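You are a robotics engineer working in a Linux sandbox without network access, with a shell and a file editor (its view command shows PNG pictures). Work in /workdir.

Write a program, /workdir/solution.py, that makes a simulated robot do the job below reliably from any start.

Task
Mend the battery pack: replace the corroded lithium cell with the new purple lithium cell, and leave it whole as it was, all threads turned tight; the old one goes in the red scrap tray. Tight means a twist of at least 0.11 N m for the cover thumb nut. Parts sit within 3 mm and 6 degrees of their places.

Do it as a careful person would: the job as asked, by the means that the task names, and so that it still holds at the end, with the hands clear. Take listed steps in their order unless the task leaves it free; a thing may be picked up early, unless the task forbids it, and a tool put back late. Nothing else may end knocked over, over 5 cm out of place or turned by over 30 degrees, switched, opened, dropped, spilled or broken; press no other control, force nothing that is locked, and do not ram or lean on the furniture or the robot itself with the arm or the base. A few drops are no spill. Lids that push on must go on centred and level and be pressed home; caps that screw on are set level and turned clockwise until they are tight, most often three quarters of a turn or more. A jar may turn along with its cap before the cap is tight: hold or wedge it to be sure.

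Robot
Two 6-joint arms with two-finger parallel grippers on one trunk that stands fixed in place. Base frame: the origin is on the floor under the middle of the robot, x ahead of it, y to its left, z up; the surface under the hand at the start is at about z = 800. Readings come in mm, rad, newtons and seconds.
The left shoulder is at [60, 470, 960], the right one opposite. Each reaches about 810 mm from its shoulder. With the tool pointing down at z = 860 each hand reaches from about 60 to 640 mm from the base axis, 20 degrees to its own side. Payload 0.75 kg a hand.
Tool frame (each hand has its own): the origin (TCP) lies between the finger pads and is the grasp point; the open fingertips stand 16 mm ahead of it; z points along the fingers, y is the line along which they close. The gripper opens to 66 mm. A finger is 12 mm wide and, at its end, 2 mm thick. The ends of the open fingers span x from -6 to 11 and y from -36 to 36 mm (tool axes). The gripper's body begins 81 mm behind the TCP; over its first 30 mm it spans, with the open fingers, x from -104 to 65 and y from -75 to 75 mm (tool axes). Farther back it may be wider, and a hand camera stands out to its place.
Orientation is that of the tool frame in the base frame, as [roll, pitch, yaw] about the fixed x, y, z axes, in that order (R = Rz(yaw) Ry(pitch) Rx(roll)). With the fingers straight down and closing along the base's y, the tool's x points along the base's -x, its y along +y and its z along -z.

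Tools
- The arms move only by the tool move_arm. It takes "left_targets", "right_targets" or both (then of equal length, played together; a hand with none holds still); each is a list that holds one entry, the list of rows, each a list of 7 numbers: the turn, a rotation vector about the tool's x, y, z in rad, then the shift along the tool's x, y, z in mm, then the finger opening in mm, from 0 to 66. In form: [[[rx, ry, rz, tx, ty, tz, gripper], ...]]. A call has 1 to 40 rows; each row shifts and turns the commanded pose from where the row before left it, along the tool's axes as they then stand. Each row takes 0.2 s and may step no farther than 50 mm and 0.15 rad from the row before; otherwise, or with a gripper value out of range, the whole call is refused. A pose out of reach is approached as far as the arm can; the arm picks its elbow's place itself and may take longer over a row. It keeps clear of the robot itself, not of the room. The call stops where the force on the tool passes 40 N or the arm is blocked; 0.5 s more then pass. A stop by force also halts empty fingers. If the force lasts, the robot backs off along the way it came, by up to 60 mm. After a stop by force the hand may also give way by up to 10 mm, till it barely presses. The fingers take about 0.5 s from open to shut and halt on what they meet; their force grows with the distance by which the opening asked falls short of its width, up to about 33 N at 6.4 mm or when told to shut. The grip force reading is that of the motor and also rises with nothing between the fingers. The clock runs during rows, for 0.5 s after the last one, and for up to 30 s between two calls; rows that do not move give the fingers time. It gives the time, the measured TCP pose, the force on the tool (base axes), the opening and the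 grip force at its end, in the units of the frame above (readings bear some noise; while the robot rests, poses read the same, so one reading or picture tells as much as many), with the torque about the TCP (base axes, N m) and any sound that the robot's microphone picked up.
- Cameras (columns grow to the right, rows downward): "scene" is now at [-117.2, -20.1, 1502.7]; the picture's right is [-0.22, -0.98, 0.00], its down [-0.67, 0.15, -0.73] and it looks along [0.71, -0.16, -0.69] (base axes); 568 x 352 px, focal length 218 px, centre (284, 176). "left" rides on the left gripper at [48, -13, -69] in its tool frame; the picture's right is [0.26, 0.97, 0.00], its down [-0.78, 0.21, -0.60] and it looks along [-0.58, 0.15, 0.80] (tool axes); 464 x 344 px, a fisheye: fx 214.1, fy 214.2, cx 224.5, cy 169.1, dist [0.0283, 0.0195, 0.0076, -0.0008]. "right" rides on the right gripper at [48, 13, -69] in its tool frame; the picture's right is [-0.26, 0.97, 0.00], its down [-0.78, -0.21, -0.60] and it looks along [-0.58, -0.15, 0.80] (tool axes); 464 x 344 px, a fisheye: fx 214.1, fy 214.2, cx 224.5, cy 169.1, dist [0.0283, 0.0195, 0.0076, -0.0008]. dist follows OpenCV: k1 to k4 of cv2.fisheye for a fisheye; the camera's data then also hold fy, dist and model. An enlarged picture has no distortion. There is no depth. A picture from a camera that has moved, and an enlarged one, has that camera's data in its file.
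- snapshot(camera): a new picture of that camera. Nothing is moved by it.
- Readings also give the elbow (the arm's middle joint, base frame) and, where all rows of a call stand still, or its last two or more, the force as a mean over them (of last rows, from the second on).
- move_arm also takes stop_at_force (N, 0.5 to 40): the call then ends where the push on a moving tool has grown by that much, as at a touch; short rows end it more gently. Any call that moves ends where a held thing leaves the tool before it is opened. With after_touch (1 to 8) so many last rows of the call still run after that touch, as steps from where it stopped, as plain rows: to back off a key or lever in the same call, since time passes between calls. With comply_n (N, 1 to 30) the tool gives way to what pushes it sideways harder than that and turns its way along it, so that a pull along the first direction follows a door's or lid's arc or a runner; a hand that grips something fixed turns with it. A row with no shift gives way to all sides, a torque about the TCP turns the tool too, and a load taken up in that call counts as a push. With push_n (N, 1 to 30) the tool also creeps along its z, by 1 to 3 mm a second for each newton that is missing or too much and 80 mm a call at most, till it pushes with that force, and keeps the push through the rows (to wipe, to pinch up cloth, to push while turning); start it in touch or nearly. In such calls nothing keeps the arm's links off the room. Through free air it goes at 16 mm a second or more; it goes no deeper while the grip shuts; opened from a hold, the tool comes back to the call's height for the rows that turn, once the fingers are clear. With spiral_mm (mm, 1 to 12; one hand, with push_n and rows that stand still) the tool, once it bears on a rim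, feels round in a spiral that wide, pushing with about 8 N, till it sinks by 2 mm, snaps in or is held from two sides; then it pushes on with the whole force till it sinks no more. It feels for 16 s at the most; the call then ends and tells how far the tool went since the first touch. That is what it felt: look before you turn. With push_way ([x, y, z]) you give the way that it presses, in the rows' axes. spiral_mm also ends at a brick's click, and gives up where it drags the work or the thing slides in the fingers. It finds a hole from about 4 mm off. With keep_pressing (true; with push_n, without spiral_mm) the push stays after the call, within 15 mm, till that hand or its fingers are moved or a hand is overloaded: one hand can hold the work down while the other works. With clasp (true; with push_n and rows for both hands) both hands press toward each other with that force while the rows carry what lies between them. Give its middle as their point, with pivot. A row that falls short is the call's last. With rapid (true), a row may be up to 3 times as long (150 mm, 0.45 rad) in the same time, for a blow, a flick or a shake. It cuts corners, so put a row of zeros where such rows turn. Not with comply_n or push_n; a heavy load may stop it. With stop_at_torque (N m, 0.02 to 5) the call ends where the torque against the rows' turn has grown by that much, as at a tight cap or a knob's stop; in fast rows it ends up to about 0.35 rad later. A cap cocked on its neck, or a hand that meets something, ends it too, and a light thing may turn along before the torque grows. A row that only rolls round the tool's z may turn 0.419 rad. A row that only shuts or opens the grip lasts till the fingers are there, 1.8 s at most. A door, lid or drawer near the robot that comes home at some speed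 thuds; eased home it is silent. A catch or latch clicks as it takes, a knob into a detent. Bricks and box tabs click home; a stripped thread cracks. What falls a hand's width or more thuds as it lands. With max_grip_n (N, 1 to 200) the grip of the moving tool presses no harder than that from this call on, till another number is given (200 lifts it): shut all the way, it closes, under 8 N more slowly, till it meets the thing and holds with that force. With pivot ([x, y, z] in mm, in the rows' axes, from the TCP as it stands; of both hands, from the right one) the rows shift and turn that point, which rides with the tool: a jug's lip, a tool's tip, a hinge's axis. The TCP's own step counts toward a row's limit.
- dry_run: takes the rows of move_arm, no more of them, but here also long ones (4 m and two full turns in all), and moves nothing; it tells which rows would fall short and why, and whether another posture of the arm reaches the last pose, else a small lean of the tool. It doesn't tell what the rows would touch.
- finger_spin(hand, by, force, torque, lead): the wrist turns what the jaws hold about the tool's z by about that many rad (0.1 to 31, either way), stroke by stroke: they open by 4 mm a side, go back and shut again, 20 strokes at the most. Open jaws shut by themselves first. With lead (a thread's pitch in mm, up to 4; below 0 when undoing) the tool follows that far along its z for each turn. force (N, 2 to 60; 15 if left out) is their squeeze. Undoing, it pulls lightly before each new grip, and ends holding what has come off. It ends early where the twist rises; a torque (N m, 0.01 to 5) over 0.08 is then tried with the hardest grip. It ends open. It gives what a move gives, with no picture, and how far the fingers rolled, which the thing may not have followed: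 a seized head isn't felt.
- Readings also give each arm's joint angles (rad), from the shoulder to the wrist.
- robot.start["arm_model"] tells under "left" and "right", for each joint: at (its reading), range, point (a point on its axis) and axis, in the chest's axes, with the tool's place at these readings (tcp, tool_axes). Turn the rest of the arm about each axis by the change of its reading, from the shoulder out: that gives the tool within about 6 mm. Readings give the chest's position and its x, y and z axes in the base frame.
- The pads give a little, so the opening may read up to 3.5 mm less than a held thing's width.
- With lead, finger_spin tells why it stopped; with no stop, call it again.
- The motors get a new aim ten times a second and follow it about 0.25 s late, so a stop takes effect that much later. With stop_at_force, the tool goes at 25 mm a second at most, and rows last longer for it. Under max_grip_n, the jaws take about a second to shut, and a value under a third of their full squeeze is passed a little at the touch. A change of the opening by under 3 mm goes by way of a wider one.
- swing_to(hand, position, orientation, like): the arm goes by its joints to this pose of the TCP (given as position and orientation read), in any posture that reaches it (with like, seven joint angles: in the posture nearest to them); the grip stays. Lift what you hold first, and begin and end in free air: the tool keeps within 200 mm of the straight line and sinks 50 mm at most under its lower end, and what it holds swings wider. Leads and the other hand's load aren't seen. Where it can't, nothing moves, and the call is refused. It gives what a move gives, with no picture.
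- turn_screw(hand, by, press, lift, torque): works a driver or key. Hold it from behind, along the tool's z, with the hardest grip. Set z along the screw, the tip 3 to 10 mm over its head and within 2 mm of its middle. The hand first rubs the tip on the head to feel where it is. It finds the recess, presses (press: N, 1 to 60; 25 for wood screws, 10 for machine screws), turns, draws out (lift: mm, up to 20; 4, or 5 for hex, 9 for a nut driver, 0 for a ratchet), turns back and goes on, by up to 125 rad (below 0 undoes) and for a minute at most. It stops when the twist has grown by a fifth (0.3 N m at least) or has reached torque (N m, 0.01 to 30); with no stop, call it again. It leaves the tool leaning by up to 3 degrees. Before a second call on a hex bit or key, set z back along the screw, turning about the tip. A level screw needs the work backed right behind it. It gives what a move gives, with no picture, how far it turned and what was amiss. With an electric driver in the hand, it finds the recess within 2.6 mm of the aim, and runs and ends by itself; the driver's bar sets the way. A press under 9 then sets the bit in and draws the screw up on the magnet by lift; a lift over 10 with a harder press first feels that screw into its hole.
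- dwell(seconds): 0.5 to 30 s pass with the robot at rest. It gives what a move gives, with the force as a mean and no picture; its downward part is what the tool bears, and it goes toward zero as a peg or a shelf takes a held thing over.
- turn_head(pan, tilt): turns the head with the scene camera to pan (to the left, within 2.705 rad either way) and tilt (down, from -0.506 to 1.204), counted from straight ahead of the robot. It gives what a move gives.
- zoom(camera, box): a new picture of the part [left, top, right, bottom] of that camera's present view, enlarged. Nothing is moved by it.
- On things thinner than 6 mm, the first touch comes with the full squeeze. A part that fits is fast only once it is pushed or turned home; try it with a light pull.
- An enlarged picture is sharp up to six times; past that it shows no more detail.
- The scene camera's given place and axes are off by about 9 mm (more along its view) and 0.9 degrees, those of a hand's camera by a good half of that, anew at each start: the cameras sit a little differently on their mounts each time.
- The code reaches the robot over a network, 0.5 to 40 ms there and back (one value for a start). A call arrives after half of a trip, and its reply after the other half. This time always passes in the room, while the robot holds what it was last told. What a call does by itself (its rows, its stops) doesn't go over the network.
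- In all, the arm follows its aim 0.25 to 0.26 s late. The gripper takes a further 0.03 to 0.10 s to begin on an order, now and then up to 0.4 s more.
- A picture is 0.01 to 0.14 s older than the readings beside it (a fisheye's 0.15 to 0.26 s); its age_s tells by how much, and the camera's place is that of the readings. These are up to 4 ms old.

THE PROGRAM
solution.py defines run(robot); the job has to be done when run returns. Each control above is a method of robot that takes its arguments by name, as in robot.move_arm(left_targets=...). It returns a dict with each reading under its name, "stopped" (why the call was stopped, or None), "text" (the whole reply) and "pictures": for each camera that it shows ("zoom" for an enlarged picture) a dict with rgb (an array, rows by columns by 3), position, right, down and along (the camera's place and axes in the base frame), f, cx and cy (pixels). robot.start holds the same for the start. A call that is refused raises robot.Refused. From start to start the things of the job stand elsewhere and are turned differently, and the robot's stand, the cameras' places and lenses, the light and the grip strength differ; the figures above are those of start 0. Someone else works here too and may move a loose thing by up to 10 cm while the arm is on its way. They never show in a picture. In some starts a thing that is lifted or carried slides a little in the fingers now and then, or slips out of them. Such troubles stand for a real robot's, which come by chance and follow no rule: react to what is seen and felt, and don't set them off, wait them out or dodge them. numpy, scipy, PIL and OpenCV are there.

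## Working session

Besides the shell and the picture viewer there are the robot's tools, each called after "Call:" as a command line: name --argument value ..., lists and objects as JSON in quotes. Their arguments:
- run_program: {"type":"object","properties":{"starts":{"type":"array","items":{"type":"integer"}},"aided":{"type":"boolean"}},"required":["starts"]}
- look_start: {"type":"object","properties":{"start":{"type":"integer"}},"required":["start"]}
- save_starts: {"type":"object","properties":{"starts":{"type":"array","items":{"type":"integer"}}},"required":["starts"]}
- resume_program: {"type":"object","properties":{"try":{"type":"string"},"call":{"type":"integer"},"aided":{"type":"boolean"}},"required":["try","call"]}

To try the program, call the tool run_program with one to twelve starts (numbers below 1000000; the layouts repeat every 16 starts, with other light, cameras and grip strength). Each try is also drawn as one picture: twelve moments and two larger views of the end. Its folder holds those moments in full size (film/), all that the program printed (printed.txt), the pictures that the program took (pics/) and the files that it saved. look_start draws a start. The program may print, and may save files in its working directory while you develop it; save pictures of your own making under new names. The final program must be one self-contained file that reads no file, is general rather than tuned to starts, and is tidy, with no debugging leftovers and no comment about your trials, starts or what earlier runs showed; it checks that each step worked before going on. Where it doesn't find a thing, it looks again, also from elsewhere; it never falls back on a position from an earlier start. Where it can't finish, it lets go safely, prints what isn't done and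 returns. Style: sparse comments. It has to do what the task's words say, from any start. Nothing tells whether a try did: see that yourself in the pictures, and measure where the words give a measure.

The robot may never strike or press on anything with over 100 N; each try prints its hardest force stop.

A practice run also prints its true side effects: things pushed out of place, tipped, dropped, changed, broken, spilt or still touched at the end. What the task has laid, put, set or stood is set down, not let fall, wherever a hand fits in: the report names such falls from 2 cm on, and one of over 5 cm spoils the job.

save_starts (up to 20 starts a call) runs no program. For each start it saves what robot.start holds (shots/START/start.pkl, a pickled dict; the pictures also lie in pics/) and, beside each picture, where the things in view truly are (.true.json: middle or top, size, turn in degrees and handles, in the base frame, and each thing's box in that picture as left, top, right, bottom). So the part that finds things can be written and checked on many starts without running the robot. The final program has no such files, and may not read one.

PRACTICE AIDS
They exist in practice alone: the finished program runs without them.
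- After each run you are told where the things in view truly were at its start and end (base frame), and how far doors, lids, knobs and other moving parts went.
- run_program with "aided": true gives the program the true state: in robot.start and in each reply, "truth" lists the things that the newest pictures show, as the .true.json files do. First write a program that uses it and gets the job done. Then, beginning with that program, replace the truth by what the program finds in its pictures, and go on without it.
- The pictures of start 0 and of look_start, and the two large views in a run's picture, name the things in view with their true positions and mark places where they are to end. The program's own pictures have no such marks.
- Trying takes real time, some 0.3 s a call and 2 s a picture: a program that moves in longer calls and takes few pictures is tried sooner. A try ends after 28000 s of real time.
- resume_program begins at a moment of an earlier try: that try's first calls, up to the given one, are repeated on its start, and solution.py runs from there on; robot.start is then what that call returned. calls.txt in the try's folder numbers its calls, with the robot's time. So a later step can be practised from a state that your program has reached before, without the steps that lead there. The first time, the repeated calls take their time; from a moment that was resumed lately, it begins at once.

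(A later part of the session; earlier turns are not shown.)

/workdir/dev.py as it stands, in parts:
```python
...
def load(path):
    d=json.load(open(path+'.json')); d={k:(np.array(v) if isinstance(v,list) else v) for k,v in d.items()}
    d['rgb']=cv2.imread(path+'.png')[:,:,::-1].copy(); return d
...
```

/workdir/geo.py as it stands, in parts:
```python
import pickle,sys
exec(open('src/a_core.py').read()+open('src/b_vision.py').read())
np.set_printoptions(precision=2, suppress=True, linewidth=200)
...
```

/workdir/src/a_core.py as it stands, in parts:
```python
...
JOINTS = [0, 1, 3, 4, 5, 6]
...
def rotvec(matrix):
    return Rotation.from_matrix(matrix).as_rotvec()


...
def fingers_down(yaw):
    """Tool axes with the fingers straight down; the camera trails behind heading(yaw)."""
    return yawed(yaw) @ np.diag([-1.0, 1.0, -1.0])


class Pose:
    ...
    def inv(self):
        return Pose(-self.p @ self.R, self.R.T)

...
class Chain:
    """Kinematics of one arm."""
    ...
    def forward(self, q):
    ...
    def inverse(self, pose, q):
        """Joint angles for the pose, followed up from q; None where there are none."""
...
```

```bash
cd /workdir && cp src/b_vision.py old_vision.py && sed -i "s#src/b_vision.py#old_vision.py#" geo.py && cat src/a_core.py - > solution.py <<'EOF'

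import pickle
np.set_printoptions(precision=2, suppress=True, linewidth=200)
def run(robot):
    h='left'; ch=Chain(robot.start,h)
    def rd(r):
        P=Pose(r[h+'_position'],Rotation.from_euler('xyz',r[h+'_orientation']).as_matrix())
        q0=np.array(r[h+'_joint angles'])[JOINTS]
        return P,ch.inverse(P,q0),q0
    st=dict(aim=rd(robot.start)[0]); log=[]
    def send(qs,tag):
        rows=[]
        for q in qs:
            P=ch.forward(q)[0]; d=st['aim'].inv()*P; st['aim']=P
            rows.append([*map(float,rotvec(d.R)),*map(float,d.p),66.])
        r=robot.move_arm(left_targets=[rows]); P,q,q0=rd(r)
        log.append(dict(tag=tag,t=r['t'],cmd=np.array(qs),q=q,q0=q0,p=P.p,F=r[h+'_ft_force'],T=r[h+'_wrist_torque'])); st['q']=q; st['c']=qs[-1]; st['r']=r
        return q
    q=rd(robot.start)[1]; print('virtual-real',(q-rd(robot.start)[2])*1000)
    r=robot.swing_to(hand='right',position=[250,-380,1050],orientation=[3.1416,0,3.1416]); print(r['t'],r['right_position'],r['right_orientation'])
    r=robot.zoom(camera='left',box=[100,100,200,200]); print(list(r.keys()),r['text'][:600])
    band=np.array([1.5,14,10,4,8,4])*1e-3; sag=np.array([0,-8,0,0,0,0])*1e-3
    for R_,z in ((540,990),(400,990)):
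        a=-0.75; P=Pose([60+R_*np.cos(a),470+R_*np.sin(a),z],fingers_down(a))
        qt=ch.inverse(P,q); send(list(np.linspace(q,qt,15)[1:]),'go'); q=qt
        for i in range(3):
            r=robot.dwell(seconds=15); log.append(dict(tag='dwell',t=r['t'],cmd=np.array([qt]),q=rd(r)[1],q0=rd(r)[2],p=rd(r)[0].p,F=r[h+'_ft_force'],T=r[h+'_wrist_torque']))
        st['q']=log[-1]['q']; sag=qt-st['q']; print('sag',sag*1000)
        for j in (0,1,2,3,4):
            for hold in (2,4):
                for s in (1,-1):
                    for A in (0.6,0.9,1.2,1.5,2.2):
                        if hold==4 and A in(0.6,0.9): continue
                        c=st['c'].copy(); c[j]=st['q'][j]+sag[j]; q0=st['q'].copy()
                        u=c.copy(); u[j]+=s*A*band[j]; e=c.copy(); e[j]+=s*max(0,A-1)*band[j]
                        send([u]*hold+[e],(j,hold,s*A*band[j]))
        q=st['c']
    pickle.dump(log,open('id.pkl','wb'))
EOF
```

```text
(no output)
```

Call:
run_program --starts '[0,1,2]'

```text
start 0: the program ran to its end; ended at 305 s after 170 calls; force stops 0; side effects: none; picture: runs/008_start0/film.png
truly, at the start (base frame, mm): battery case middle [356.0, 79.0, 849.0], turned -86.0 degrees; purple lithium cell middle [330.0, -83.0, 832.0], turned 130.0 degrees; orange battery cover middle [356.0, 79.0, 865.0], turned -86.0 degrees; cover thumb nut middle [353.0, 125.0, 894.0], turned -86.0 degrees; cover thumb nut middle [360.0, 32.0, 894.0], turned -86.0 degrees; red scrap tray top [421.0, -153.0, 804.0], turned -9.0 degrees; red scrap tray middle [421.0, -153.0, 812.0], turned -9.0 degrees; steel parts dish middle [570.0, -100.0, 821.0], turned -90.0 degrees; parts scale tare button middle [524.0, 75.0, 819.0], slid to -0.0 (shut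 0.0, open 2.0); purple spare board middle [495.0, 295.0, 804.0], turned -113.0 degrees; parts scale middle [610.0, 130.0, 809.0], turned -90.0 degrees; pliers middle [581.0, 229.0, 807.0], turned 2.0 degrees; silver rechargeable cell middle [540.0, 330.0, 807.0], turned 169.0 degrees; blue rechargeable cell middle [570.0, 330.0, 807.0], turned 174.0 degrees
truly, at the end (base frame, mm): battery case middle [356.0, 79.0, 849.0], turned -86.0 degrees; purple lithium cell middle [330.0, -83.0, 832.0], turned 130.0 degrees; orange battery cover middle [356.0, 79.0, 865.0], turned -86.0 degrees; cover thumb nut middle [353.0, 125.0, 894.0], turned -86.0 degrees; cover thumb nut middle [360.0, 32.0, 894.0], turned -86.0 degrees; red scrap tray top [421.0, -153.0, 804.0], turned -9.0 degrees; purple spare board middle [495.0, 295.0, 804.0], turned -113.0 degrees; parts scale tare button middle [524.0, 75.0, 819.0], slid to -0.0 (shut 0.0, open 2.0); pliers middle [581.0, 229.0, 807.0], turned 2.0 degrees; silver rechargeable cell middle [540.0, 330.0, 807.0], turned 169.0 degrees; blue rechargeable cell middle [570.0, 330.0, 807.0], turned 174.0 degrees; parts scale middle [610.0, 130.0, 809.0], turned -90.0 degrees; green rechargeable cell middle [600.0, 330.0, 807.0], turned 180.0 degrees; red scrap tray middle [421.0, -153.0, 812.0], turned -9.0 degrees; flux pen middle [604.0, 387.0, 807.0], turned -97.0 degrees; circuit board with a cold joint middle [550.0, 470.0, 806.0], turned -84.0 degrees
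truly, parts that move: parts scale tare button slides from 0 (shut) to 2 (open) mm: -0 at the start, -0 to -0 on the way, -0 at the end
virtual-real [-0.79 -0.56 -0.69  1.27  1.81 -1.21]
1.8 [250.2, -379.4, 1047.9] [-3.133, -0.012, 3.14]
['stopped', 'text', '3.90 times; it has an f, cx and cy of its own', 'pictures'] 3.90 times; it has an f, cx and cy of its own
sag [  0.41 -14.41  25.94  -0.62 -18.53  -2.1 ]
sag [ 1.46 -6.47 -1.09 -3.69 -1.44 -2.25]

start 1: the program crashed; ended at 108 s after 51 calls; force stops 0; side effects: none; picture: runs/008_start1/film.png
truly, at the start (base frame, mm): battery case middle [414.0, 64.0, 849.0], turned -45.0 degrees; purple lithium cell middle [510.0, -42.0, 832.0], turned 21.0 degrees; orange battery cover middle [414.0, 64.0, 865.0], turned -45.0 degrees; cover thumb nut middle [381.0, 98.0, 894.0], turned -45.0 degrees; cover thumb nut middle [447.0, 31.0, 894.0], turned -45.0 degrees; red scrap tray top [410.0, -65.0, 804.0], turned -90.0 degrees; red scrap tray middle [410.0, -65.0, 812.0], turned -90.0 degrees; purple spare board middle [595.0, 395.0, 804.0], turned -113.0 degrees
truly, at the end (base frame, mm): battery case middle [414.0, 64.0, 849.0], turned -45.0 degrees; purple lithium cell middle [510.0, -42.0, 832.0], turned 21.0 degrees; orange battery cover middle [414.0, 64.0, 865.0], turned -45.0 degrees; cover thumb nut middle [381.0, 98.0, 894.0], turned -45.0 degrees; cover thumb nut middle [447.0, 31.0, 894.0], turned -45.0 degrees; red scrap tray top [410.0, -65.0, 804.0], turned -90.0 degrees; red scrap tray middle [410.0, -65.0, 812.0], turned -90.0 degrees; steel parts dish middle [670.0, 0.0, 821.0], turned -90.0 degrees; parts scale middle [710.0, 230.0, 809.0], turned -90.0 degrees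; pliers middle [681.0, 329.0, 807.0], turned 2.0 degrees; purple spare board middle [595.0, 395.0, 804.0], turned -113.0 degrees; sponge middle [840.0, -40.0, 816.0]; lid middle [910.0, 90.0, 859.0], turned 0.0 degrees; silver rechargeable cell middle [640.0, 430.0, 807.0], turned 169.0 degrees
truly, parts that move: top drawer unit drawer slides from 0 (shut) to 455 (open) mm: 0 at the start, 0 to 0 on the way, 0 at the end
virtual-real [-0.9   0.88  0.07  0.16 -0.04 -0.41]
1.7 [249.4, -378.7, 1047.2] [-3.133, -0.017, -3.14]
['stopped', 'text', '3.90 times; it has an f, cx and cy of its own', 'pictures'] 3.90 times; it has an f, cx and cy of its own
sag [-2.48 -3.3   1.29 -1.62  0.01 -2.12]
Traceback (most recent call last):
  File "solution.py", line 145, in run
    c=st['c'].copy(); c[j]=st['q'][j]+sag[j]; q0=st['q'].copy()
                           ~~~~~~~^^^
TypeError: 'NoneType' object is not subscriptable

start 2: the program crashed; ended at 120 s after 60 calls; force stops 0; side effects: none; picture: runs/008_start2/film.png
truly, at the start (base frame, mm): battery case middle [417.0, 147.0, 849.0], turned -126.0 degrees; purple lithium cell middle [450.0, 44.0, 832.0], turned -66.0 degrees; orange battery cover middle [417.0, 147.0, 865.0], turned -126.0 degrees; cover thumb nut middle [445.0, 185.0, 894.0], turned -126.0 degrees; cover thumb nut middle [390.0, 109.0, 894.0], turned -126.0 degrees; red scrap tray top [410.0, -65.0, 804.0], turned -90.0 degrees; red scrap tray middle [410.0, -65.0, 812.0], turned -90.0 degrees; steel parts dish middle [670.0, 0.0, 821.0], turned -90.0 degrees
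truly, at the end (base frame, mm): battery case middle [417.0, 147.0, 849.0], turned -126.0 degrees; purple lithium cell middle [450.0, 44.0, 832.0], turned -66.0 degrees; orange battery cover middle [417.0, 147.0, 865.0], turned -126.0 degrees; cover thumb nut middle [445.0, 185.0, 894.0], turned -126.0 degrees; cover thumb nut middle [390.0, 109.0, 894.0], turned -126.0 degrees; red scrap tray top [410.0, -65.0, 804.0], turned -90.0 degrees; parts scale tare button middle [624.0, 175.0, 819.0], slid to -0.0 (shut 0.0, open 2.0); red scrap tray middle [410.0, -65.0, 812.0], turned -90.0 degrees; steel parts dish middle [670.0, 0.0, 821.0], turned -90.0 degrees; parts scale middle [710.0, 230.0, 809.0], turned -90.0 degrees; pliers middle [681.0, 328.0, 807.0], turned 2.0 degrees; purple spare board middle [595.0, 395.0, 804.0], turned -113.0 degrees; sponge middle [840.0, -40.0, 816.0]; lid middle [910.0, 90.0, 859.0], turned 0.0 degrees
truly, parts that move: parts scale tare button slides from 0 (shut) to 2 (open) mm: -0 at the start, -0 to -0 on the way, -0 at the end
virtual-real [-1.38 -0.01 -1.06 -0.82  1.73  0.14]
2.1 [249.7, -379.2, 1047.0] [-3.135, -0.016, -3.14]
['stopped', 'text', '3.90 times; it has an f, cx and cy of its own', 'pictures'] 3.90 times; it has an f, cx and cy of its own
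sag [-1.62 -6.71  6.49 -3.66 -2.76 -6.59]
Traceback (most recent call last):
  File "solution.py", line 145, in run
    c=st['c'].copy(); c[j]=st['q'][j]+sag[j]; q0=st['q'].copy()
                           ~~~~~~~^^^
TypeError: 'NoneType' object is not subscriptable
```

```bash
cd /workdir && cat > t.py <<'EOF'
import pickle,numpy as np
np.set_printoptions(precision=1, suppress=True, linewidth=200)
L=pickle.load(open('runs/008_start0/id.pkl','rb'))
for k,l in enumerate(L):
    if l['tag'] in('go','dwell'): print(l['tag'],l['t'],(l['cmd'][-1]-l['q'])*1000,np.round(l['q'],2).tolist(),l['F'])
    elif k>85:
        j=l['tag'][0]; d=(l['q']-L[k-1]['q'])*1000
        print(j,l['tag'][1],'lead %.1f'%(l['tag'][2]*1000),'moved %.1f'%d[j],d,l['p']-L[k-1]['p'])
EOF
python3 t.py; python3 -c "
import pickle;s=pickle.load(open('/workdir/shots/0/start.pkl','rb'));print(s['arm_model']['left'])"
```

```text
go 5.2 [  0.7  -4.   12.3  -3.7 -13.3  -3.3] [0.75, 0.73, 0.69, 0.0, 1.73, 0.0] [-9.9, 9.7, -4.1]
dwell 20.7 [  0.8 -11.   25.2  -1.6 -18.1  -2.9] [0.75, 0.73, 0.67, 0.0, 1.74, 0.0] [-5.2, 4.0, -2.2]
dwell 36.2 [  0.8 -11.3  22.3  -1.6 -16.   -2.9] [0.75, 0.73, 0.68, 0.0, 1.74, 0.0] [-2.1, 1.5, -0.9]
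dwell 51.7 [  0.4 -14.4  25.9  -0.6 -18.5  -2.1] [0.75, 0.74, 0.67, 0.0, 1.74, 0.0] [-1.4, 1.3, 0.2]
go 156.9 [ -0.7 -17.7   6.1  -5.8  -4.4  -3. ] [0.75, 0.17, 1.6, 0.01, 1.38, 0.0] [5.4, -5.6, 1.3]
dwell 172.4 [  1.5 -12.1  -0.2  -5.7  -1.7  -1.8] [0.75, 0.17, 1.61, 0.01, 1.38, 0.0] [2.7, -3.7, 0.1]
dwell 187.9 [ 1.6 -9.1 -0.9 -3.7 -1.  -2.1] [0.75, 0.17, 1.61, 0.0, 1.38, 0.0] [1.3, -1.6, -0.5]
dwell 203.4 [ 1.5 -6.5 -1.1 -3.7 -1.4 -2.3] [0.75, 0.16, 1.61, 0.0, 1.38, 0.0] [0.9, -1.0, -0.1]
0 2 lead 0.9 moved 0.2 [ 0.2 -0.2  0.3  0.  -0.1  0.2] [-0.1  0.   0. ]
0 2 lead 1.4 moved -0.0 [-0.  -0.1 -0.3 -0.   0.3  0. ] [0.  0.  0.1]
0 2 lead 1.8 moved 0.0 [0. 0. 0. 0. 0. 0.] [0. 0. 0.]
0 2 lead 2.3 moved -0.0 [-0.  -0.1 -0.3 -0.   0.3  0. ] [0.  0.  0.1]
0 2 lead 3.3 moved 3.3 [ 3.3 -0.4 -0.1 -4.3  0.6  1.1] [-0.4 -0.3  0.2]
0 2 lead -0.9 moved 1.1 [ 1.1 -0.   0.1 -0.  -0.  -0.9] [-0.3 -0.3  0. ]
0 2 lead -1.4 moved 0.8 [ 0.8  0.2 -0.3  0.2  0.1 -1.2] [-0.2 -0.3  0. ]
0 2 lead -1.8 moved 0.2 [ 0.2 -1.6  1.8 -0.  -2.2  0.2] [-0.1  0.   0.1]
0 2 lead -2.3 moved 0.2 [ 0.2  0.2 -0.3  0.   0.1  0.2] [ 0.  -0.1  0. ]
0 2 lead -3.3 moved 0.5 [ 0.5  0.1 -0.5  0.   0.4  0.5] [-0.1 -0.2  0.1]
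0 4 lead 1.8 moved 1.1 [ 1.1  0.4 -0.6  0.   0.2  1.1] [-0.2 -0.4  0. ]
0 4 lead 2.3 moved 2.8 [ 2.8  0.9 -0.9  0.  -0.   2.8] [-0.6 -1.  -0.1]
0 4 lead 3.3 moved -0.2 [-0.2 -1.4  1.6  4.  -2.2 -4. ] [-0.5 -0.5  0.1]
0 4 lead -1.8 moved 0.0 [ 0.  -0.1 -0.3 -0.   0.3 -5. ] [0.  0.  0.1]
0 4 lead -2.3 moved -0.0 [-0.  -0.1 -0.3 -0.   0.3  0. ] [0.  0.  0.1]
0 4 lead -3.3 moved -0.4 [-0.4  0.6 -0.8 -3.  -0.8  8.1] [0.8 0.3 0. ]
1 2 lead 8.4 moved -0.1 [ 0.6 -0.1  0.2 -1.   3.   0.8] [-0.5  0.4  0. ]
1 2 lead 12.6 moved 1.0 [ 0.2  1.   0.3  0.  -1.3  0.2] [ 0.1 -0.2 -0.5]
1 2 lead 16.8 moved -0.3 [ 0.  -0.3  0.8 -0.  -2.4 -5. ] [ 0.2 -0.2 -0.1]
1 2 lead 21.0 moved 5.4 [ 0.   5.4  1.9 -0.2  1.7  0.1] [-0.5  0.5 -2.7]
1 2 lead 30.8 moved 12.6 [-0.9 12.6 -0.5  1.3 -0.1  0.8] [ 0.4 -0.2 -4.9]
1 2 lead -8.4 moved 0.2 [ 0.   0.2 -0.6 -0.  -0.6  0. ] [ 0.2 -0.2  0.1]
1 2 lead -12.6 moved -1.2 [ 0.7 -1.2  1.  -1.2  3.2  0.9] [-0.7  0.6  0.2]
1 2 lead -16.8 moved -8.1 [-0.3 -8.1  0.4  2.2 -6.3 -0.7] [ 0.5 -0.9  3.1]
1 2 lead -21.0 moved -13.9 [  0.1 -13.9  -0.2  -0.    3.1   0.1] [-0.7  0.6  5.6]
1 2 lead -30.8 moved -22.2 [  0.6 -22.2  -1.2  -2.1   1.4   1.1] [-0.4  0.6  9.2]
1 4 lead 16.8 moved -0.6 [ 0.2 -0.6  1.2 -0.  -0.6  0.2] [-0.2  0.1 -0.1]
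1 4 lead 21.0 moved 1.3 [-0.3  1.3  0.3  0.  -1.6 -0.3] [ 0.3 -0.1 -0.6]
1 4 lead 30.8 moved 9.1 [-0.6  9.1  0.9  0.9 -2.  -0.7] [ 0.4 -0.3 -3.9]
1 4 lead -16.8 moved -12.8 [  0.6 -12.8  -1.4   1.2   4.2   0.4] [-1.   0.3  5.5]
1 4 lead -21.0 moved -19.2 [  0.2 -19.2   0.8  -0.1  -2.6   0.2] [-0.4  0.3  7.4]
1 4 lead -30.8 moved -24.6 [ -0.1 -24.6   0.1  -0.1   3.5  -0.1] [-1.4  1.4  9.7]
2 2 lead 6.0 moved -0.4 [ 0.4  2.  -0.4 -0.   0.3  0.4] [ 0.  -0.2 -0.7]
2 2 lead 9.0 moved 5.5 [-0.3 -1.7  5.5  0.  -1.8 -0.3] [-0.7  0.8 -1. ]
2 2 lead 12.0 moved 11.5 [ 0.7 -0.1 11.5  0.   0.6  0.7] [-2.3  1.8 -3.5]
2 2 lead 15.0 moved 11.7 [-1.2  0.6 11.7  0.2  1.7 -3.2] [-2.   2.5 -3.8]
2 2 lead 22.0 moved 18.5 [ 0.4 -0.9 18.5  0.  -0.6  0.4] [-3.4  3.  -5.2]
2 2 lead -6.0 moved 1.0 [ 0.   0.1  1.  -0.  -4.   0. ] [ 0.4 -0.4 -0.3]
2 2 lead -9.0 moved -2.2 [ 0.   0.1 -2.2 -0.   2.1  0. ] [ 0.1 -0.1  0.6]
2 2 lead -12.0 moved -0.7 [-0.2  0.  -0.7  0.   2.7 -0.2] [-0.2  0.3  0.2]
2 2 lead -15.0 moved -7.6 [ 0.1 -0.6 -7.6 -0.   0.2  0.1] [ 1.3 -1.3  2.5]
2 2 lead -22.0 moved -12.6 [  0.4   0.8 -12.6  -2.3  -0.2   0.9] [ 2.5 -2.   3.5]
2 4 lead 12.0 moved 9.0 [-0.3  0.2  9.   1.4 -2.2 -4.5] [-1.4  1.1 -2.8]
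2 4 lead 15.0 moved 8.4 [-0.5 -0.4  8.4  1.   4.   1.3] [-2.1  2.  -2.4]
2 4 lead 22.0 moved 13.7 [ 0.1 -0.2 13.7 -0.   2.5  1.1] [-2.9  2.7 -4. ]
2 4 lead -12.0 moved -5.2 [-0.6  1.1 -5.2  0.  -6.  -2.6] [ 2.  -1.6  1.1]
2 4 lead -15.0 moved -4.6 [ 0.6 -1.9 -4.6  0.  -0.5  0.6] [ 0.7 -1.   2.1]
2 4 lead -22.0 moved -13.0 [  0.9   0.8 -13.   -2.5   1.2   9.4] [ 2.3 -2.   3.6]
3 2 lead 2.4 moved 0.0 [0. 0. 0. 0. 0. 0.] [0. 0. 0.]
3 2 lead 3.6 moved 0.0 [-0.  -0.5  0.6  0.  -0.1 -0. ] [-0.1  0.1  0. ]
3 2 lead 4.8 moved 0.0 [0. 0. 0. 0. 0. 0.] [0. 0. 0.]
3 2 lead 6.0 moved 0.0 [0. 0. 0. 0. 0. 0.] [0. 0. 0.]
3 2 lead 8.8 moved 1.0 [-0.1 -0.   0.   1.  -0.   1.7] [-0.1 -0.1  0. ]
3 2 lead -2.4 moved -0.8 [ 0.4  0.  -0.  -0.8  0.  -8.5] [0. 0. 0.]
3 2 lead -3.6 moved 0.1 [-1.3  0.2 -0.6  0.1  0.4 -2.3] [0.4 0.3 0.1]
3 2 lead -4.8 moved 0.2 [-0.3 -0.2  0.3  0.2 -0.1  0.7] [0.  0.1 0. ]
3 2 lead -6.0 moved -6.3 [-0.3 -0.8  0.3 -6.3  2.5  0.9] [0.5 1.4 0.2]
3 2 lead -8.8 moved -11.2 [ -0.1   0.8  -0.3 -11.2  -2.6   1. ] [ 2.   1.2 -0.2]
3 4 lead 4.8 moved -0.0 [-0.   0.1  0.3 -0.  -0.3  0. ] [ 0.   0.  -0.1]
3 4 lead 6.0 moved -0.0 [ 0.2 -0.2  0.3 -0.  -0.1  0.2] [-0.1  0.   0. ]
3 4 lead 8.8 moved -0.0 [-0.   0.1  0.3 -0.  -0.3  0. ] [ 0.   0.  -0.1]
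3 4 lead -4.8 moved 0.0 [-1.3 -0.2  0.2  0.  -0.1 -1.3] [0.3 0.4 0. ]
3 4 lead -6.0 moved -7.1 [-0.1 -0.9  0.6 -7.1  0.3 -0.8] [0.8 1.2 0.2]
3 4 lead -8.8 moved -10.3 [  1.8   1.2  -0.6 -10.3   0.6   5.7] [ 1.   0.9 -0.2]
4 2 lead 4.8 moved 4.8 [-0.2 -1.   1.1  3.1  4.8 -1.9] [-1.3  0.5  0. ]
4 2 lead 7.2 moved 0.0 [0. 0. 0. 0. 0. 0.] [0. 0. 0.]
4 2 lead 9.6 moved 0.9 [-0.9 -0.5  0.6  2.   0.9  0.7] [-0.3  0.2  0. ]
4 2 lead 12.0 moved 4.9 [ 0.2  1.8 -2.8  0.   4.9  0. ] [-0.2  0.1  0.1]
4 2 lead 17.6 moved 11.2 [ 0.2 -0.8  1.7  0.  11.2  0.9] [-2.   1.8 -0.2]
4 2 lead -4.8 moved 0.0 [0. 0. 0. 0. 0. 0.] [0. 0. 0.]
4 2 lead -7.2 moved 0.5 [ 0.9  0.6 -1.1 -2.   0.5  1.2] [ 0.2 -0.1  0.1]
4 2 lead -9.6 moved -9.1 [-0.3 -1.3  1.4 -0.  -9.1  0. ] [ 1.1 -0.9  0.1]
4 2 lead -12.0 moved -8.8 [-0.6  1.4 -2.7  1.  -8.8 -2.5] [ 1.8 -1.7  0.3]
4 2 lead -17.6 moved -9.6 [ 0.2 -1.2  1.8 -1.  -9.6 -0.3] [ 1.1 -0.9  0. ]
4 4 lead 9.6 moved 3.0 [0.2 0.7 0.3 2.  3.  0.7] [-0.8  0.1 -0.4]
4 4 lead 12.0 moved 8.3 [-0.5 -0.3  0.  -2.   8.3 -0.4] [-0.8  1.6  0.1]
4 4 lead 17.6 moved 15.8 [-0.2  1.  -1.7  0.1 15.8  0.3] [-1.9  1.9  0.1]
4 4 lead -9.6 moved -10.7 [  0.7  -1.2   1.9  -0.1 -10.7   1. ] [ 1.  -1.3 -0.1]
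4 4 lead -12.0 moved -5.8 [-0.6  1.2 -1.5 -0.  -5.8 -0.4] [ 1.3 -0.9  0. ]
4 4 lead -17.6 moved -14.5 [  0.9  -1.7   1.1  -0.  -14.5  -0.7] [ 1.6 -2.   0.4]
{'at': [0.87057, 0.10402, 0.0, 1.23185, -0.00105, 1.82038, 0.86848], 'range': [[-3.05433, 3.05433], [-1.81514, 1.22173], [0.0, 0.0], [0.03491, 3.10669], [-3.05433, 3.05433], [-1.8326, 2.19911], [-3.05433, 3.05433]], 'point': [[60.0, 470.0, -48.1], [60.0, 470.0, 0.0], [60.0, 470.0, 0.0], [118.2, 400.9, 292.2], [243.5, 252.2, 338.8], [306.2, 177.8, 362.1], [305.3, 179.0, 257.3]], 'axis': [[0.0, 0.0, -1.0], [0.7647, 0.6443, 0.0], [0.0, 0.0, 0.0], [0.7647, 0.6443, 0.0], [-0.6266, 0.7437, -0.2328], [0.7646, 0.6445, 0.001], [0.0087, -0.0118, 0.9999]], 'slides': [False, False, False, False, False, False, False], 'tcp': [304.5, 180.1, 162.3], 'tool_axes': [[-1.0, 0.001, 0.0079], [0.0011, 0.9999, 0.0118], [-0.0079, 0.0118, -0.9999]]}
```

```bash
cd /workdir && python3 - <<'EOF'
s=open('solution.py').read()
i=s.index("    r=robot.zoom(")
s=s[:i]+'''
    band=np.array([1.5,14,10,4,8,4])*1e-3; sag=np.array([0,-8,0,0,0,0])*1e-3
    for R_,z in ((480,930),):
        a=-0.75; P=Pose([60+R_*np.cos(a),470+R_*np.sin(a),z+40],fingers_down(a))
        qt=ch.inverse(P,q); send(list(np.linspace(q,qt,15)[1:]),'go'); q=qt
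        for w in (0.03,0.008):
          W=np.eye(6)[5]*w
          for j in (0,1,2,3,4):
            base=st['c'].copy()
            # staircase up and down
            step=[1,4,3,2,3][j]*1e-3
            for k in list(range(1,8))+list(range(6,-8,-1))+list(range(-6,1)):
                u=base.copy(); u[j]+=k*step
                send([u+W,u-W,u],(j,w,k*step))
    pickle.dump(log,open('id.pkl','wb'))
'''
open('solution.py','w').write(s)
EOF
```

```text
(no output)
```

Call:
run_program --starts '[1,2]'

```text
start 1: the program ran to its end; ended at 321 s after 282 calls; force stops 0; side effects: none; picture: runs/009_start1/film.png
truly, at the start (base frame, mm): battery case middle [414.0, 64.0, 849.0], turned -45.0 degrees; purple lithium cell middle [510.0, -42.0, 832.0], turned 21.0 degrees; orange battery cover middle [414.0, 64.0, 865.0], turned -45.0 degrees; cover thumb nut middle [381.0, 98.0, 894.0], turned -45.0 degrees; cover thumb nut middle [447.0, 31.0, 894.0], turned -45.0 degrees; red scrap tray top [410.0, -65.0, 804.0], turned -90.0 degrees; red scrap tray middle [410.0, -65.0, 812.0], turned -90.0 degrees; purple spare board middle [595.0, 395.0, 804.0], turned -113.0 degrees
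truly, at the end (base frame, mm): battery case middle [414.0, 64.0, 849.0], turned -45.0 degrees; purple lithium cell middle [510.0, -42.0, 832.0], turned 21.0 degrees; orange battery cover middle [414.0, 64.0, 865.0], turned -45.0 degrees; cover thumb nut middle [381.0, 98.0, 894.0], turned -45.0 degrees; cover thumb nut middle [447.0, 31.0, 894.0], turned -45.0 degrees; red scrap tray top [410.0, -65.0, 804.0], turned -90.0 degrees; red scrap tray middle [410.0, -65.0, 812.0], turned -90.0 degrees; steel parts dish middle [670.0, 0.0, 821.0], turned -90.0 degrees; parts scale middle [710.0, 230.0, 809.0], turned -90.0 degrees; purple spare board middle [595.0, 395.0, 804.0], turned -113.0 degrees; pliers middle [681.0, 329.0, 807.0], turned 2.0 degrees; silver rechargeable cell middle [640.0, 430.0, 807.0], turned 169.0 degrees; blue rechargeable cell middle [670.0, 430.0, 807.0], turned 174.0 degrees; green rechargeable cell middle [700.0, 430.0, 807.0], turned -180.0 degrees
virtual-real [-0.9   0.88  0.07  0.16 -0.04 -0.41]
1.7 [249.4, -378.7, 1047.2] [-3.133, -0.017, -3.14]

start 2: the program ran to its end; ended at 320 s after 282 calls; force stops 0; side effects: none; picture: runs/009_start2/film.png
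truly, at the start (base frame, mm): battery case middle [417.0, 147.0, 849.0], turned -126.0 degrees; purple lithium cell middle [450.0, 44.0, 832.0], turned -66.0 degrees; orange battery cover middle [417.0, 147.0, 865.0], turned -126.0 degrees; cover thumb nut middle [445.0, 185.0, 894.0], turned -126.0 degrees; cover thumb nut middle [390.0, 109.0, 894.0], turned -126.0 degrees; red scrap tray top [410.0, -65.0, 804.0], turned -90.0 degrees; red scrap tray middle [410.0, -65.0, 812.0], turned -90.0 degrees; steel parts dish middle [670.0, 0.0, 821.0], turned -90.0 degrees
truly, at the end (base frame, mm): battery case middle [417.0, 147.0, 849.0], turned -126.0 degrees; purple lithium cell middle [450.0, 44.0, 832.0], turned -66.0 degrees; orange battery cover middle [417.0, 147.0, 865.0], turned -126.0 degrees; cover thumb nut middle [445.0, 185.0, 894.0], turned -126.0 degrees; cover thumb nut middle [390.0, 109.0, 894.0], turned -126.0 degrees; red scrap tray top [410.0, -65.0, 804.0], turned -90.0 degrees; red scrap tray middle [410.0, -65.0, 812.0], turned -90.0 degrees; steel parts dish middle [670.0, 0.0, 821.0], turned -90.0 degrees; parts scale middle [710.0, 230.0, 809.0], turned -90.0 degrees; purple spare board middle [595.0, 395.0, 804.0], turned -113.0 degrees; pliers middle [681.0, 328.0, 807.0], turned 2.0 degrees; silver rechargeable cell middle [640.0, 430.0, 807.0], turned 169.0 degrees; blue rechargeable cell middle [670.0, 430.0, 807.0], turned 174.0 degrees; green rechargeable cell middle [700.0, 430.0, 807.0], turned 180.0 degrees
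virtual-real [-1.38 -0.01 -1.06 -0.82  1.73  0.14]
2.1 [249.7, -379.2, 1047.0] [-3.135, -0.016, -3.14]
```

```bash
cd /workdir && cat > t.py <<'EOF'
import pickle,numpy as np,cv2
np.set_printoptions(precision=1, suppress=True, linewidth=250)
for s in (1,2):
  L=pickle.load(open(f'runs/009_start{s}/id.pkl','rb'))
  for w in (0.03,0.008):
    for j in range(5):
        S=[l for l in L if l['tag']!='go' and l['tag'][:2]==(j,w)]
        print(s,w,j,'lag',np.array([(l['cmd'][-1]-l['q'])[j]*1000 for l in S]))
EOF
python3 t.py
```

```text
1 0.03 0 lag [-3.1 -2.1 -0.9  0.1  1.1  1.9  2.9  1.9  0.9 -0.2 -0.9 -1.1 -2.  -0.6 -1.3 -0.6 -1.6  0.4 -0.5  0.2 -0.8  0.3  1.3  2.3  3.3  4.2  5.2  4.8]
1 0.03 1 lag [  0.8   0.2   3.1   2.3   2.2  -2.1   2.3  -2.   -7.2 -11.  -14.9 -16.9 -21.3 -25.4 -24.5 -27.3 -19.5 -23.6 -26.  -23.1 -23.  -18.6 -14.4 -10.4  -6.6  -1.7   0.8   4.9]
1 0.03 2 lag [ 4.2  5.4  3.8 -1.4  2.1  5.5  6.8  4.9  3.6  1.3 -0.9 -0.6  5.4  3.1  2.8 -0.6  2.2 -0.3  3.4  1.9  2.1  5.5  5.5  5.5  4.9  8.2  8.1  9.8]
1 0.03 3 lag [ 1.4  3.4 -1.6  1.4  3.4  5.4  0.3 -2.7 -3.7 -2.6 -0.6  0.4 -1.6 -1.6 -3.6 -2.4 -0.4  0.7  2.7  0.7 -0.3  1.7  0.7  2.7  4.7  6.7  1.6  1.6]
1 0.03 4 lag [ 2.1 -3.7 -1.   2.4 -1.   0.8  5.3  2.3 -1.5 -3.9 -2.  -4.3  1.4 -1.6 -4.8 -0.6 -3.8 -3.1 -3.3 -4.2 -5.5 -0.8 -3.3 -0.3 -7.8 -7.4 -8.4 -8.8]
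1 0.008 0 lag [ 1.2  2.2  3.2  3.3  3.7  3.8  4.1  3.1  2.2  0.7 -0.3 -1.3 -2.1 -3.1 -4.  -3.1 -4.1 -3.4 -3.3 -4.3 -2.2 -1.  -0.1  0.9  1.6  2.6  0.2  1.4]
1 0.008 1 lag [ -2.8   0.7   4.7   2.4   6.6   7.2   0.8  -3.4  -7.  -10.9 -15.2 -17.8 -22.3 -24.9 -19.6 -23.9 -25.8 -21.3 -24.9 -27.6 -25.  -19.5 -15.4 -10.7  -7.6  -4.2   0.3   0.7]
1 0.008 2 lag [ 9.2 12.3 15.3 10.8 11.9 15.4 13.4  7.6  3.8  1.4 -0.3 -3.4  3.5  9.7  7.5  3.   3.5  5.6  3.1  4.8  4.1  5.   7.9 10.3  7.4 10.4 10.6 11.8]
1 0.008 3 lag [ 5.6  2.4  4.4  6.4  4.4  5.4  1.3  1.3 -0.7 -2.7  0.4 -1.6  0.4 -1.6 -3.6 -2.4 -0.3  0.7  2.7 -0.3 -0.3  1.7 -1.3  0.7  2.7 -0.4  1.6  1.6]
1 0.008 4 lag [-2.2  0.4  3.4 -7.2 -4.2 -1.4  2.2 -0.5 -3.8  1.3 -7.8 -5.6 -8.6 -1.3 -4.3 -7.6 -1.1 -4.1 -7.1 -3.5 -6.9 -4.2 -1.2 -0.4  3.  -5.3 -4.2 -4.3]
2 0.03 0 lag [-3.9 -0.7  1.   1.6  0.5  0.4 -0.2 -1.2 -1.9 -3.2 -2.3 -2.8 -4.  -1.2 -2.2 -1.9 -1.7 -0.8 -0.7 -0.1 -0.1  1.5  1.8 -0.3  0.1  1.3  1.5  1.4]
2 0.03 1 lag [ -0.    2.8   5.6   6.6   0.3   3.2   6.1   1.   -4.2  -7.7 -10.7 -15.3 -18.9 -23.2 -18.9 -21.3 -18.4 -19.6 -23.6 -27.2 -22.  -18.2 -14.1 -10.2  -6.   -1.8  -2.6   2. ]
2 0.03 2 lag [ 7.8  4.7  4.9  5.8  7.7  7.9 10.7  4.2  1.1 -2.5 -4.1 -0.2  1.  -0.6 -1.9 -4.1  5.2  1.9  1.9 -0.1 -1.1  7.3  8.9 12.6 12.5 11.5 13.8 12.8]
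2 0.03 3 lag [-1.6  0.4 -2.6  0.4 -0.6  1.3  0.3 -0.7 -0.7 -0.7  0.4  0.4  1.6  1.6  1.6  1.7  2.7  2.7  0.7  0.7 -0.3  0.7 -1.3 -2.3  1.7  2.6  3.7 -0.4]
2 0.03 4 lag [ 1.  -4.5 -5.5 -5.4 -2.1 -1.2 -7.5 -3.4 -3.4 -4.3 -0.9 -4.2 -0.4 -3.6 -2.2 -7.9 -1.  -5.1 -3.5 -2.4 -5.4 -8.  -4.6 -1.5 -1.6  0.3 -4.  -0.9]
2 0.008 0 lag [-2.1 -1.6 -2.3 -0.9 -0.1  0.7 -0.9 -2.1 -2.5 -3.4 -1.5 -2.3 -3.3 -4.4 -3.2 -3.2 -4.  -4.6 -2.1 -3.1 -0.6 -0.1  0.2  0.9  2.7  1.3  2.2  0.1]
2 0.008 1 lag [ -1.8   0.9  -0.7   3.8   6.3   2.    1.6  -1.9  -5.9 -11.  -14.4 -18.6 -22.2 -23.1 -22.8 -26.  -23.2 -27.8 -23.4 -25.7 -20.3 -16.7 -11.9  -8.1  -4.8  -1.8   1.1   0.9]
2 0.008 2 lag [10.5 10.2  7.7  9.5  4.4  7.1  6.   4.   1.5 -0.5  1.6 -0.1  4.8  6.8  8.8  4.7  2.8  0.8 -0.6 -2.4 -6.  -1.6  2.5  5.9  9.1  8.4 10.4 12.1]
2 0.008 3 lag [ 5.6  0.4  2.4  4.4  3.4  3.3  0.3 -0.7  1.3  1.4 -1.6 -0.6 -1.6 -1.6 -0.4 -2.4 -3.3 -1.4 -3.4 -1.3  1.7 -0.3  0.7  0.7 -0.4  1.6  1.6  3.6]
2 0.008 4 lag [-0.7  2.3 -5.   0.8  3.8 -3.3 -3.  -6.4 -2.2 -5.5 -7.4 -3.  -6.2 -0.6 -0.7 -4.  -6.2 -5.7 -3.1 -5.3 -1.6 -3.8 -0.6  2.4 -5.5 -4.9 -2.  -2.1]
```

```bash
cd /workdir && python3 -c "import matplotlib; print(matplotlib.__version__)"; cat > t.py <<'EOF'
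import pickle,numpy as np,cv2
np.set_printoptions(precision=1, suppress=True, linewidth=250)
L=pickle.load(open(f'runs/009_start1/id.pkl','rb'))
for j in (0,3):
    S=[l for l in L if l['tag']!='go' and l['tag'][:2]==(j,0.03)]
    for l in S: print(j,'%5.1f'%(l['tag'][2]*1000),(l['q']-S[0]['cmd'][-1])*1000,'raw',(l['q0']-S[0]['q0'])*1000,l['p']-S[0]['p'],l['F'])
EOF
python3 t.py
```

```text
0   1.0 [ 3.1 -2.3  2.3  1.6 -1.  -1.7] raw [0. 0. 0. 0. 0. 0.] [0. 0. 0.] [-0.2, -1.1, 1.6]
0   2.0 [ 3.1 -2.3  2.3  1.6 -1.  -1.7] raw [0. 0. 0. 0. 0. 0.] [0. 0. 0.] [-1.4, 1.4, -0.3]
0   3.0 [ 2.9 -2.7  3.   1.6 -2.3 -8.9] raw [ 0.  0.  0.  0.  0. -7.] [0.1 0.  0. ] [-4.4, 3.3, -1.0]
0   4.0 [ 2.9 -2.2  2.2  1.6 -2.  -8.9] raw [ 0.  0.  0.  0.  0. -7.] [ 0.2 -0.1  0. ] [-3.0, 1.7, 0.1]
0   5.0 [ 2.9 -2.2  2.2  1.6 -2.  -6.9] raw [ 0.  0.  0.  0.  0. -6.] [ 0.2 -0.1  0. ] [-1.2, 1.7, 0.0]
0   6.0 [ 3.1 -2.   1.5  1.6 -1.5 -3.7] raw [ 0.  0.  0.  0.  0. -2.] [ 0.2 -0.2  0.1] [-3.7, 3.9, -0.4]
0   7.0 [ 3.1 -3.   3.1  1.6 -4.1 -1.7] raw [ 0.  0. -1.  0.  0.  0.] [ 0.3 -0.3  0.1] [-3.2, 3.5, -1.7]
0   6.0 [ 3.1 -1.5  0.7  1.6 -1.2 -7.7] raw [ 0.  0. -1.  0.  0. -6.] [ 0.3 -0.3  0.1] [-0.2, 1.4, 0.2]
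0   5.0 [ 3.1 -1.5  0.7  1.6 -1.2 -5.7] raw [ 0.  0. -1.  0.  0. -4.] [ 0.3 -0.3  0.1] [-2.5, 2.4, -0.2]
0   4.0 [ 3.2 -1.2  0.3  1.6 -1.  -8.5] raw [ 0.  2. -1.  0.  0. -6.] [ 0.3 -0.4  0.1] [-2.9, 2.3, -1.0]
0   3.0 [ 2.9 -0.4 -1.   1.6  0.4 -6.8] raw [ 0.  2. -1.  0.  0. -6.] [ 0.4 -0.3  0.1] [0.9, -0.5, 0.5]
0   2.0 [ 2.1 -0.4 -0.7  3.6  0.1 -7.9] raw [ 0.  2. -1.  1.  0. -6.] [ 0.4 -0.3  0. ] [-0.4, 0.9, -0.1]
0   1.0 [ 2.  -1.4  0.9  3.6 -1.5 -6.1] raw [-2.  2. -1.  1.  0. -4.] [ 0.4 -0.2  0. ] [-1.3, 1.8, -0.4]
0   0.0 [-0.4 -0.7  0.1  3.6 -1.4 -7.4] raw [-4.  2. -1.  1.  1. -4.] [ 1.3  0.5 -0.1] [-2.9, 2.0, -1.1]
0  -1.0 [-0.7 -0.7  0.1  3.6 -1.4 -8.7] raw [-4.  2. -1.  1.  1. -7.] [ 1.4  0.6 -0.1] [-1.9, 0.3, -0.6]
0  -2.0 [-2.4 -0.6 -0.1  3.6 -1.3 -4.5] raw [-5.  2. -1.  1.  1. -2.] [ 2.   1.2 -0.1] [-4.2, 3.9, -1.4]
0  -3.0 [-2.4 -0.6 -0.1  3.6 -1.3 -5.5] raw [-5.  2. -3.  1.  1. -4.] [ 2.   1.2 -0.1] [-1.0, 0.9, 0.8]
0  -4.0 [-5.4 -0.3 -0.2  3.6 -1.5 -8.4] raw [-9.  2. -3.  1.  1. -6.] [ 3.   2.2 -0.2] [-1.0, 1.2, -0.4]
0  -5.0 [-5.5 -0.  -0.6  3.6 -1.3 -7.6] raw [-9.  2. -3.  1.  1. -4.] [ 3.1  2.2 -0.2] [-1.4, 1.1, 0.3]
0  -6.0 [ -7.2  -0.7   0.2   3.6  -1.4 -10.2] raw [-10.   2.  -3.   1.   1.  -9.] [ 3.5  2.9 -0.1] [-1.0, 1.3, -0.8]
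0  -7.0 [-7.2 -0.8  0.2  3.6 -1.4 -5.2] raw [-10.   2.  -3.   1.   1.  -2.] [ 3.5  2.9 -0.1] [-0.9, 1.7, 0.1]
0  -6.0 [ -7.3  -1.    0.9   3.6  -1.9 -10.3] raw [-10.   2.  -3.   1.   1.  -9.] [ 3.5  3.  -0.2] [-1.0, 0.1, 0.0]
0  -5.0 [-7.3 -0.4  0.   3.6 -1.6 -9.3] raw [-10.   2.  -3.   1.   1.  -7.] [ 3.6  2.9 -0.2] [-0.3, 1.2, -0.4]
0  -4.0 [ -7.3  -1.    0.6   3.6  -1.6 -10.3] raw [-10.   2.  -3.   1.   1.  -7.] [ 3.5  3.  -0.1] [-4.1, 2.2, -1.9]
0  -3.0 [-7.3 -0.1 -0.9  3.6  1.  -5.3] raw [-10.   2.  -3.   1.   3.  -2.] [ 3.4  3.1 -0.1] [0.1, -0.7, 0.2]
0  -2.0 [-7.2  0.2 -1.3  3.6  1.2 -7.2] raw [-10.   3.  -3.   1.   3.  -6.] [ 3.4  3.  -0.1] [-0.2, 0.4, -0.5]
0  -1.0 [ -7.2   0.2  -1.4   3.6   1.2 -10.2] raw [-10.   3.  -3.   1.   3.  -7.] [ 3.4  3.  -0.1] [-2.7, 2.6, -1.4]
0   0.0 [-5.8  0.4 -1.6  3.6  1.3 -5.9] raw [-9.  3. -3.  1.  3. -4.] [ 3.   2.5 -0.1] [-2.4, 4.2, -0.6]
3   2.0 [-1.   2.1 -4.5 -1.4  0.3 -2.7] raw [0. 0. 0. 0. 0. 0.] [0. 0. 0.] [-0.7, -0.5, 0.5]
3   4.0 [-0.9  2.4 -4.9 -1.4  0.5  0.5] raw [0. 2. 0. 0. 0. 3.] [ 0.  -0.1  0. ] [-0.2, 0.7, 1.0]
3   6.0 [-1.   1.9 -3.6  5.6  3.9 -9.5] raw [ 0.  2.  0.  7.  4. -6.] [-1.6 -0.4 -0.1] [-2.9, 2.2, -0.5]
3   8.0 [-0.5  2.1 -4.   4.6  4.  -3.8] raw [ 0.  2.  0.  7.  4. -2.] [-1.6 -0.5 -0.1] [-3.1, 3.1, -2.1]
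3  10.0 [-0.5  2.1 -4.   4.6  3.9 -1.8] raw [0. 2. 0. 7. 4. 0.] [-1.6 -0.5 -0.1] [0.2, 0.4, 1.1]
3  12.0 [-0.3  2.3 -4.4  4.6  4.1 -1.7] raw [0. 2. 0. 7. 4. 0.] [-1.6 -0.6 -0.1] [-0.2, 0.7, 1.1]
3  14.0 [-0.3  2.8 -4.8 11.7  2.  -2.5] raw [ 0.  2.  0. 14.  2.  0.] [-2.2 -2.  -0.2] [-2.6, 1.5, -0.7]
3  12.0 [-0.7  2.8 -5.1 12.7  2.4 -5. ] raw [ 0.  2.  0. 14.  2. -2.] [-2.2 -2.  -0.1] [-2.4, 1.8, -0.9]
3  10.0 [-0.5  3.4 -6.  11.7  2.8 -7.7] raw [ 0.  2.  0. 14.  2. -4.] [-2.  -2.  -0.1] [-2.1, 1.5, 0.5]
3   8.0 [-0.3  3.1 -4.2  8.6  6.2 -5. ] raw [ 0.  2.  0. 10.  5. -2.] [-2.5 -0.9 -0.5] [-4.7, 5.2, -1.3]
3   6.0 [-0.8  2.  -2.5  4.6  3.6 -9.1] raw [ 0.  2.  0.  7.  4. -6.] [-1.7 -0.2 -0.5] [-2.7, 1.5, -0.5]
3   4.0 [-0.6  2.1 -2.7  1.6  2.6 -6.6] raw [ 0.  2.  0.  3.  4. -4.] [-1.2  0.  -0.5] [-1.4, 2.4, -0.7]
3   2.0 [-0.5  3.6 -5.5  1.6  3.9 -2.5] raw [0. 2. 0. 3. 4. 0.] [-0.9 -0.3 -0.4] [-2.1, 2.2, -0.5]
3   0.0 [-0.6  2.2 -2.9 -0.4  0.7 -8.4] raw [ 0.  2.  0.  2.  0. -6.] [-0.6  0.  -0.5] [-1.1, 0.3, -0.4]
3  -2.0 [-0.6  2.2 -2.9 -0.4  0.7 -6.4] raw [ 0.  2.  0.  2.  0. -4.] [-0.6  0.  -0.5] [-3.0, 1.6, -0.8]
3  -4.0 [-0.7  3.5 -4.6 -3.6 -0.9 -6.1] raw [ 0.  2.  0. -2. -2. -4.] [ 0.4  0.  -0.6] [0.3, -0.9, -0.4]
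3  -6.0 [-0.4  2.8 -3.5 -7.6  3.7 -4.4] raw [ 0.  2.  0. -5.  5. -2.] [ 0.   1.3 -0.6] [-0.6, 0.4, 0.7]
3  -8.0 [ -0.5   4.1  -5.6 -10.7   6.4  -8.1] raw [ 0.  2.  0. -9.  5. -6.] [ 0.4  1.8 -0.6] [-3.4, 3.7, -1.7]
3 -10.0 [  0.1   3.4  -4.8 -14.7   4.3  -4. ] raw [  1.   2.   0. -12.   5.  -2.] [ 0.9  2.  -0.5] [-5.0, 5.2, -3.1]
3 -12.0 [  0.3   3.6  -5.1 -14.7   4.4  -7.8] raw [  1.   4.  -1. -12.   5.  -6.] [ 0.9  1.9 -0.5] [-1.9, 2.9, -0.1]
3 -14.0 [ -0.5   5.4  -8.3 -15.7   8.8  -6.5] raw [  1.   4.  -1. -14.   7.  -4.] [ 1.2  2.4 -0.4] [-4.6, 3.2, -2.8]
3 -12.0 [ -0.5   5.4  -8.3 -15.7   8.8  -6.5] raw [  1.   4.  -1. -14.   7.  -4.] [ 1.2  2.4 -0.4] [-3.2, 2.5, -1.0]
3 -10.0 [ -0.4   4.7  -7.5 -12.7   4.8  -4.7] raw [  1.   4.  -1. -10.   4.  -2.] [ 1.2  1.5 -0.3] [-2.2, 2.4, -0.7]
3  -8.0 [ -0.4   4.7  -7.5 -12.7   4.8  -4.7] raw [  1.   4.  -1. -10.   4.  -2.] [ 1.2  1.5 -0.3] [-0.7, 0.0, -0.2]
3  -6.0 [ -0.1   4.7  -7.3 -12.7   4.5  -1.4] raw [  1.   4.  -1. -10.   4.   1.] [ 1.1  1.4 -0.4] [-1.1, 0.6, -1.3]
3  -4.0 [ -0.1   4.7  -7.3 -12.7   4.5  -1.4] raw [  1.   4.  -1. -10.   4.   1.] [ 1.1  1.4 -0.4] [2.3, -1.0, 0.7]
3  -2.0 [ 0.6  4.2 -5.7 -5.6  1.5 -1.6] raw [ 1.  4. -1. -3.  2.  0.] [ 0.1  0.  -0.6] [1.5, -0.6, 0.3]
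3   0.0 [-0.3  4.2 -5.5 -3.6  1.2 -5.7] raw [ 1.  4. -1. -2.  2. -4.] [ 0.1  0.  -0.7] [1.3, -2.0, -0.2]Traceback (most recent call last):
  File "<string>", line 1, in <module>
    import matplotlib; print(matplotlib.__version__)
    ^^^^^^^^^^^^^^^^^
ModuleNotFoundError: No module named 'matplotlib'
```

```bash
cd /workdir && python3 - <<'EOF'
s=open('solution.py').read()
i=s.index("    band=np.array")
s=s[:i]+'''
    a=-0.75; P=Pose([60+480*np.cos(a),470+480*np.sin(a),960],fingers_down(a))
    qt=ch.inverse(P,q); send(list(np.linspace(q,qt,15)[1:]),'go'); q=qt
    off=np.array([15,-40,30,30,30,30])*1e-3
    for j,step in ((0,0.5),(3,1.2),(4,1.2),(1,1),(2,1)):
        for k in range(18):
            u=qt.copy(); u[j]+=k*step*1e-3
            send([u+off,u+off,u+off*.66,u+off*.33,u,u],(j,0,k*step*1e-3))
    pickle.dump(log,open('id.pkl','wb'))
'''
open('solution.py','w').write(s)
EOF
cat > t.py <<'EOF'
import pickle,numpy as np,cv2
np.set_printoptions(precision=1, suppress=True, linewidth=250)
L=pickle.load(open(f'runs/010_start1/id.pkl','rb'))
for j in (0,3,4,1,2):
    S=[l for l in L if l['tag']!='go' and l['tag'][0]==j]
    Q=np.array([(l['q']-S[0]['cmd'][-1])*1000 for l in S]); C=np.array([l['tag'][2]*1000 for l in S])
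    print(j,'cmd',C); print('  q  ',Q[:,j]); print('  raw',np.array([(l['q0']-S[0]['q0'])[j]*1000 for l in S])); print('  others mean',Q.mean(0),'sd',Q.std(0))
    print('  p',np.array([l['p']-S[0]['p'] for l in S]).T)
EOF
```

```text
(no output)
```

Call:
run_program --starts '[1]'

```text
start 1: the program ran to its end; ended at 160 s after 92 calls; force stops 0; side effects: none; picture: runs/010_start1/film.png
truly, at the start (base frame, mm): battery case middle [414.0, 64.0, 849.0], turned -45.0 degrees; purple lithium cell middle [510.0, -42.0, 832.0], turned 21.0 degrees; orange battery cover middle [414.0, 64.0, 865.0], turned -45.0 degrees; cover thumb nut middle [381.0, 98.0, 894.0], turned -45.0 degrees; cover thumb nut middle [447.0, 31.0, 894.0], turned -45.0 degrees; red scrap tray top [410.0, -65.0, 804.0], turned -90.0 degrees; red scrap tray middle [410.0, -65.0, 812.0], turned -90.0 degrees; purple spare board middle [595.0, 395.0, 804.0], turned -113.0 degrees
truly, at the end (base frame, mm): battery case middle [414.0, 64.0, 849.0], turned -45.0 degrees; purple lithium cell middle [510.0, -42.0, 832.0], turned 21.0 degrees; orange battery cover middle [414.0, 64.0, 865.0], turned -45.0 degrees; cover thumb nut middle [381.0, 98.0, 894.0], turned -45.0 degrees; cover thumb nut middle [447.0, 31.0, 894.0], turned -45.0 degrees; red scrap tray top [410.0, -65.0, 804.0], turned -90.0 degrees; red scrap tray middle [410.0, -65.0, 812.0], turned -90.0 degrees; steel parts dish middle [670.0, 0.0, 821.0], turned -90.0 degrees; parts scale middle [710.0, 230.0, 809.0], turned -90.0 degrees; purple spare board middle [595.0, 395.0, 804.0], turned -113.0 degrees; pliers middle [681.0, 329.0, 807.0], turned 2.0 degrees; silver rechargeable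 cell middle [640.0, 430.0, 807.0], turned 169.0 degrees; blue rechargeable cell middle [670.0, 430.0, 807.0], turned 174.0 degrees; green rechargeable cell middle [700.0, 430.0, 807.0], turned -180.0 degrees
virtual-real [-0.9   0.88  0.07  0.16 -0.04 -0.41]
1.7 [250.2, -377.9, 1047.3] [-3.133, -0.015, -3.14]
```

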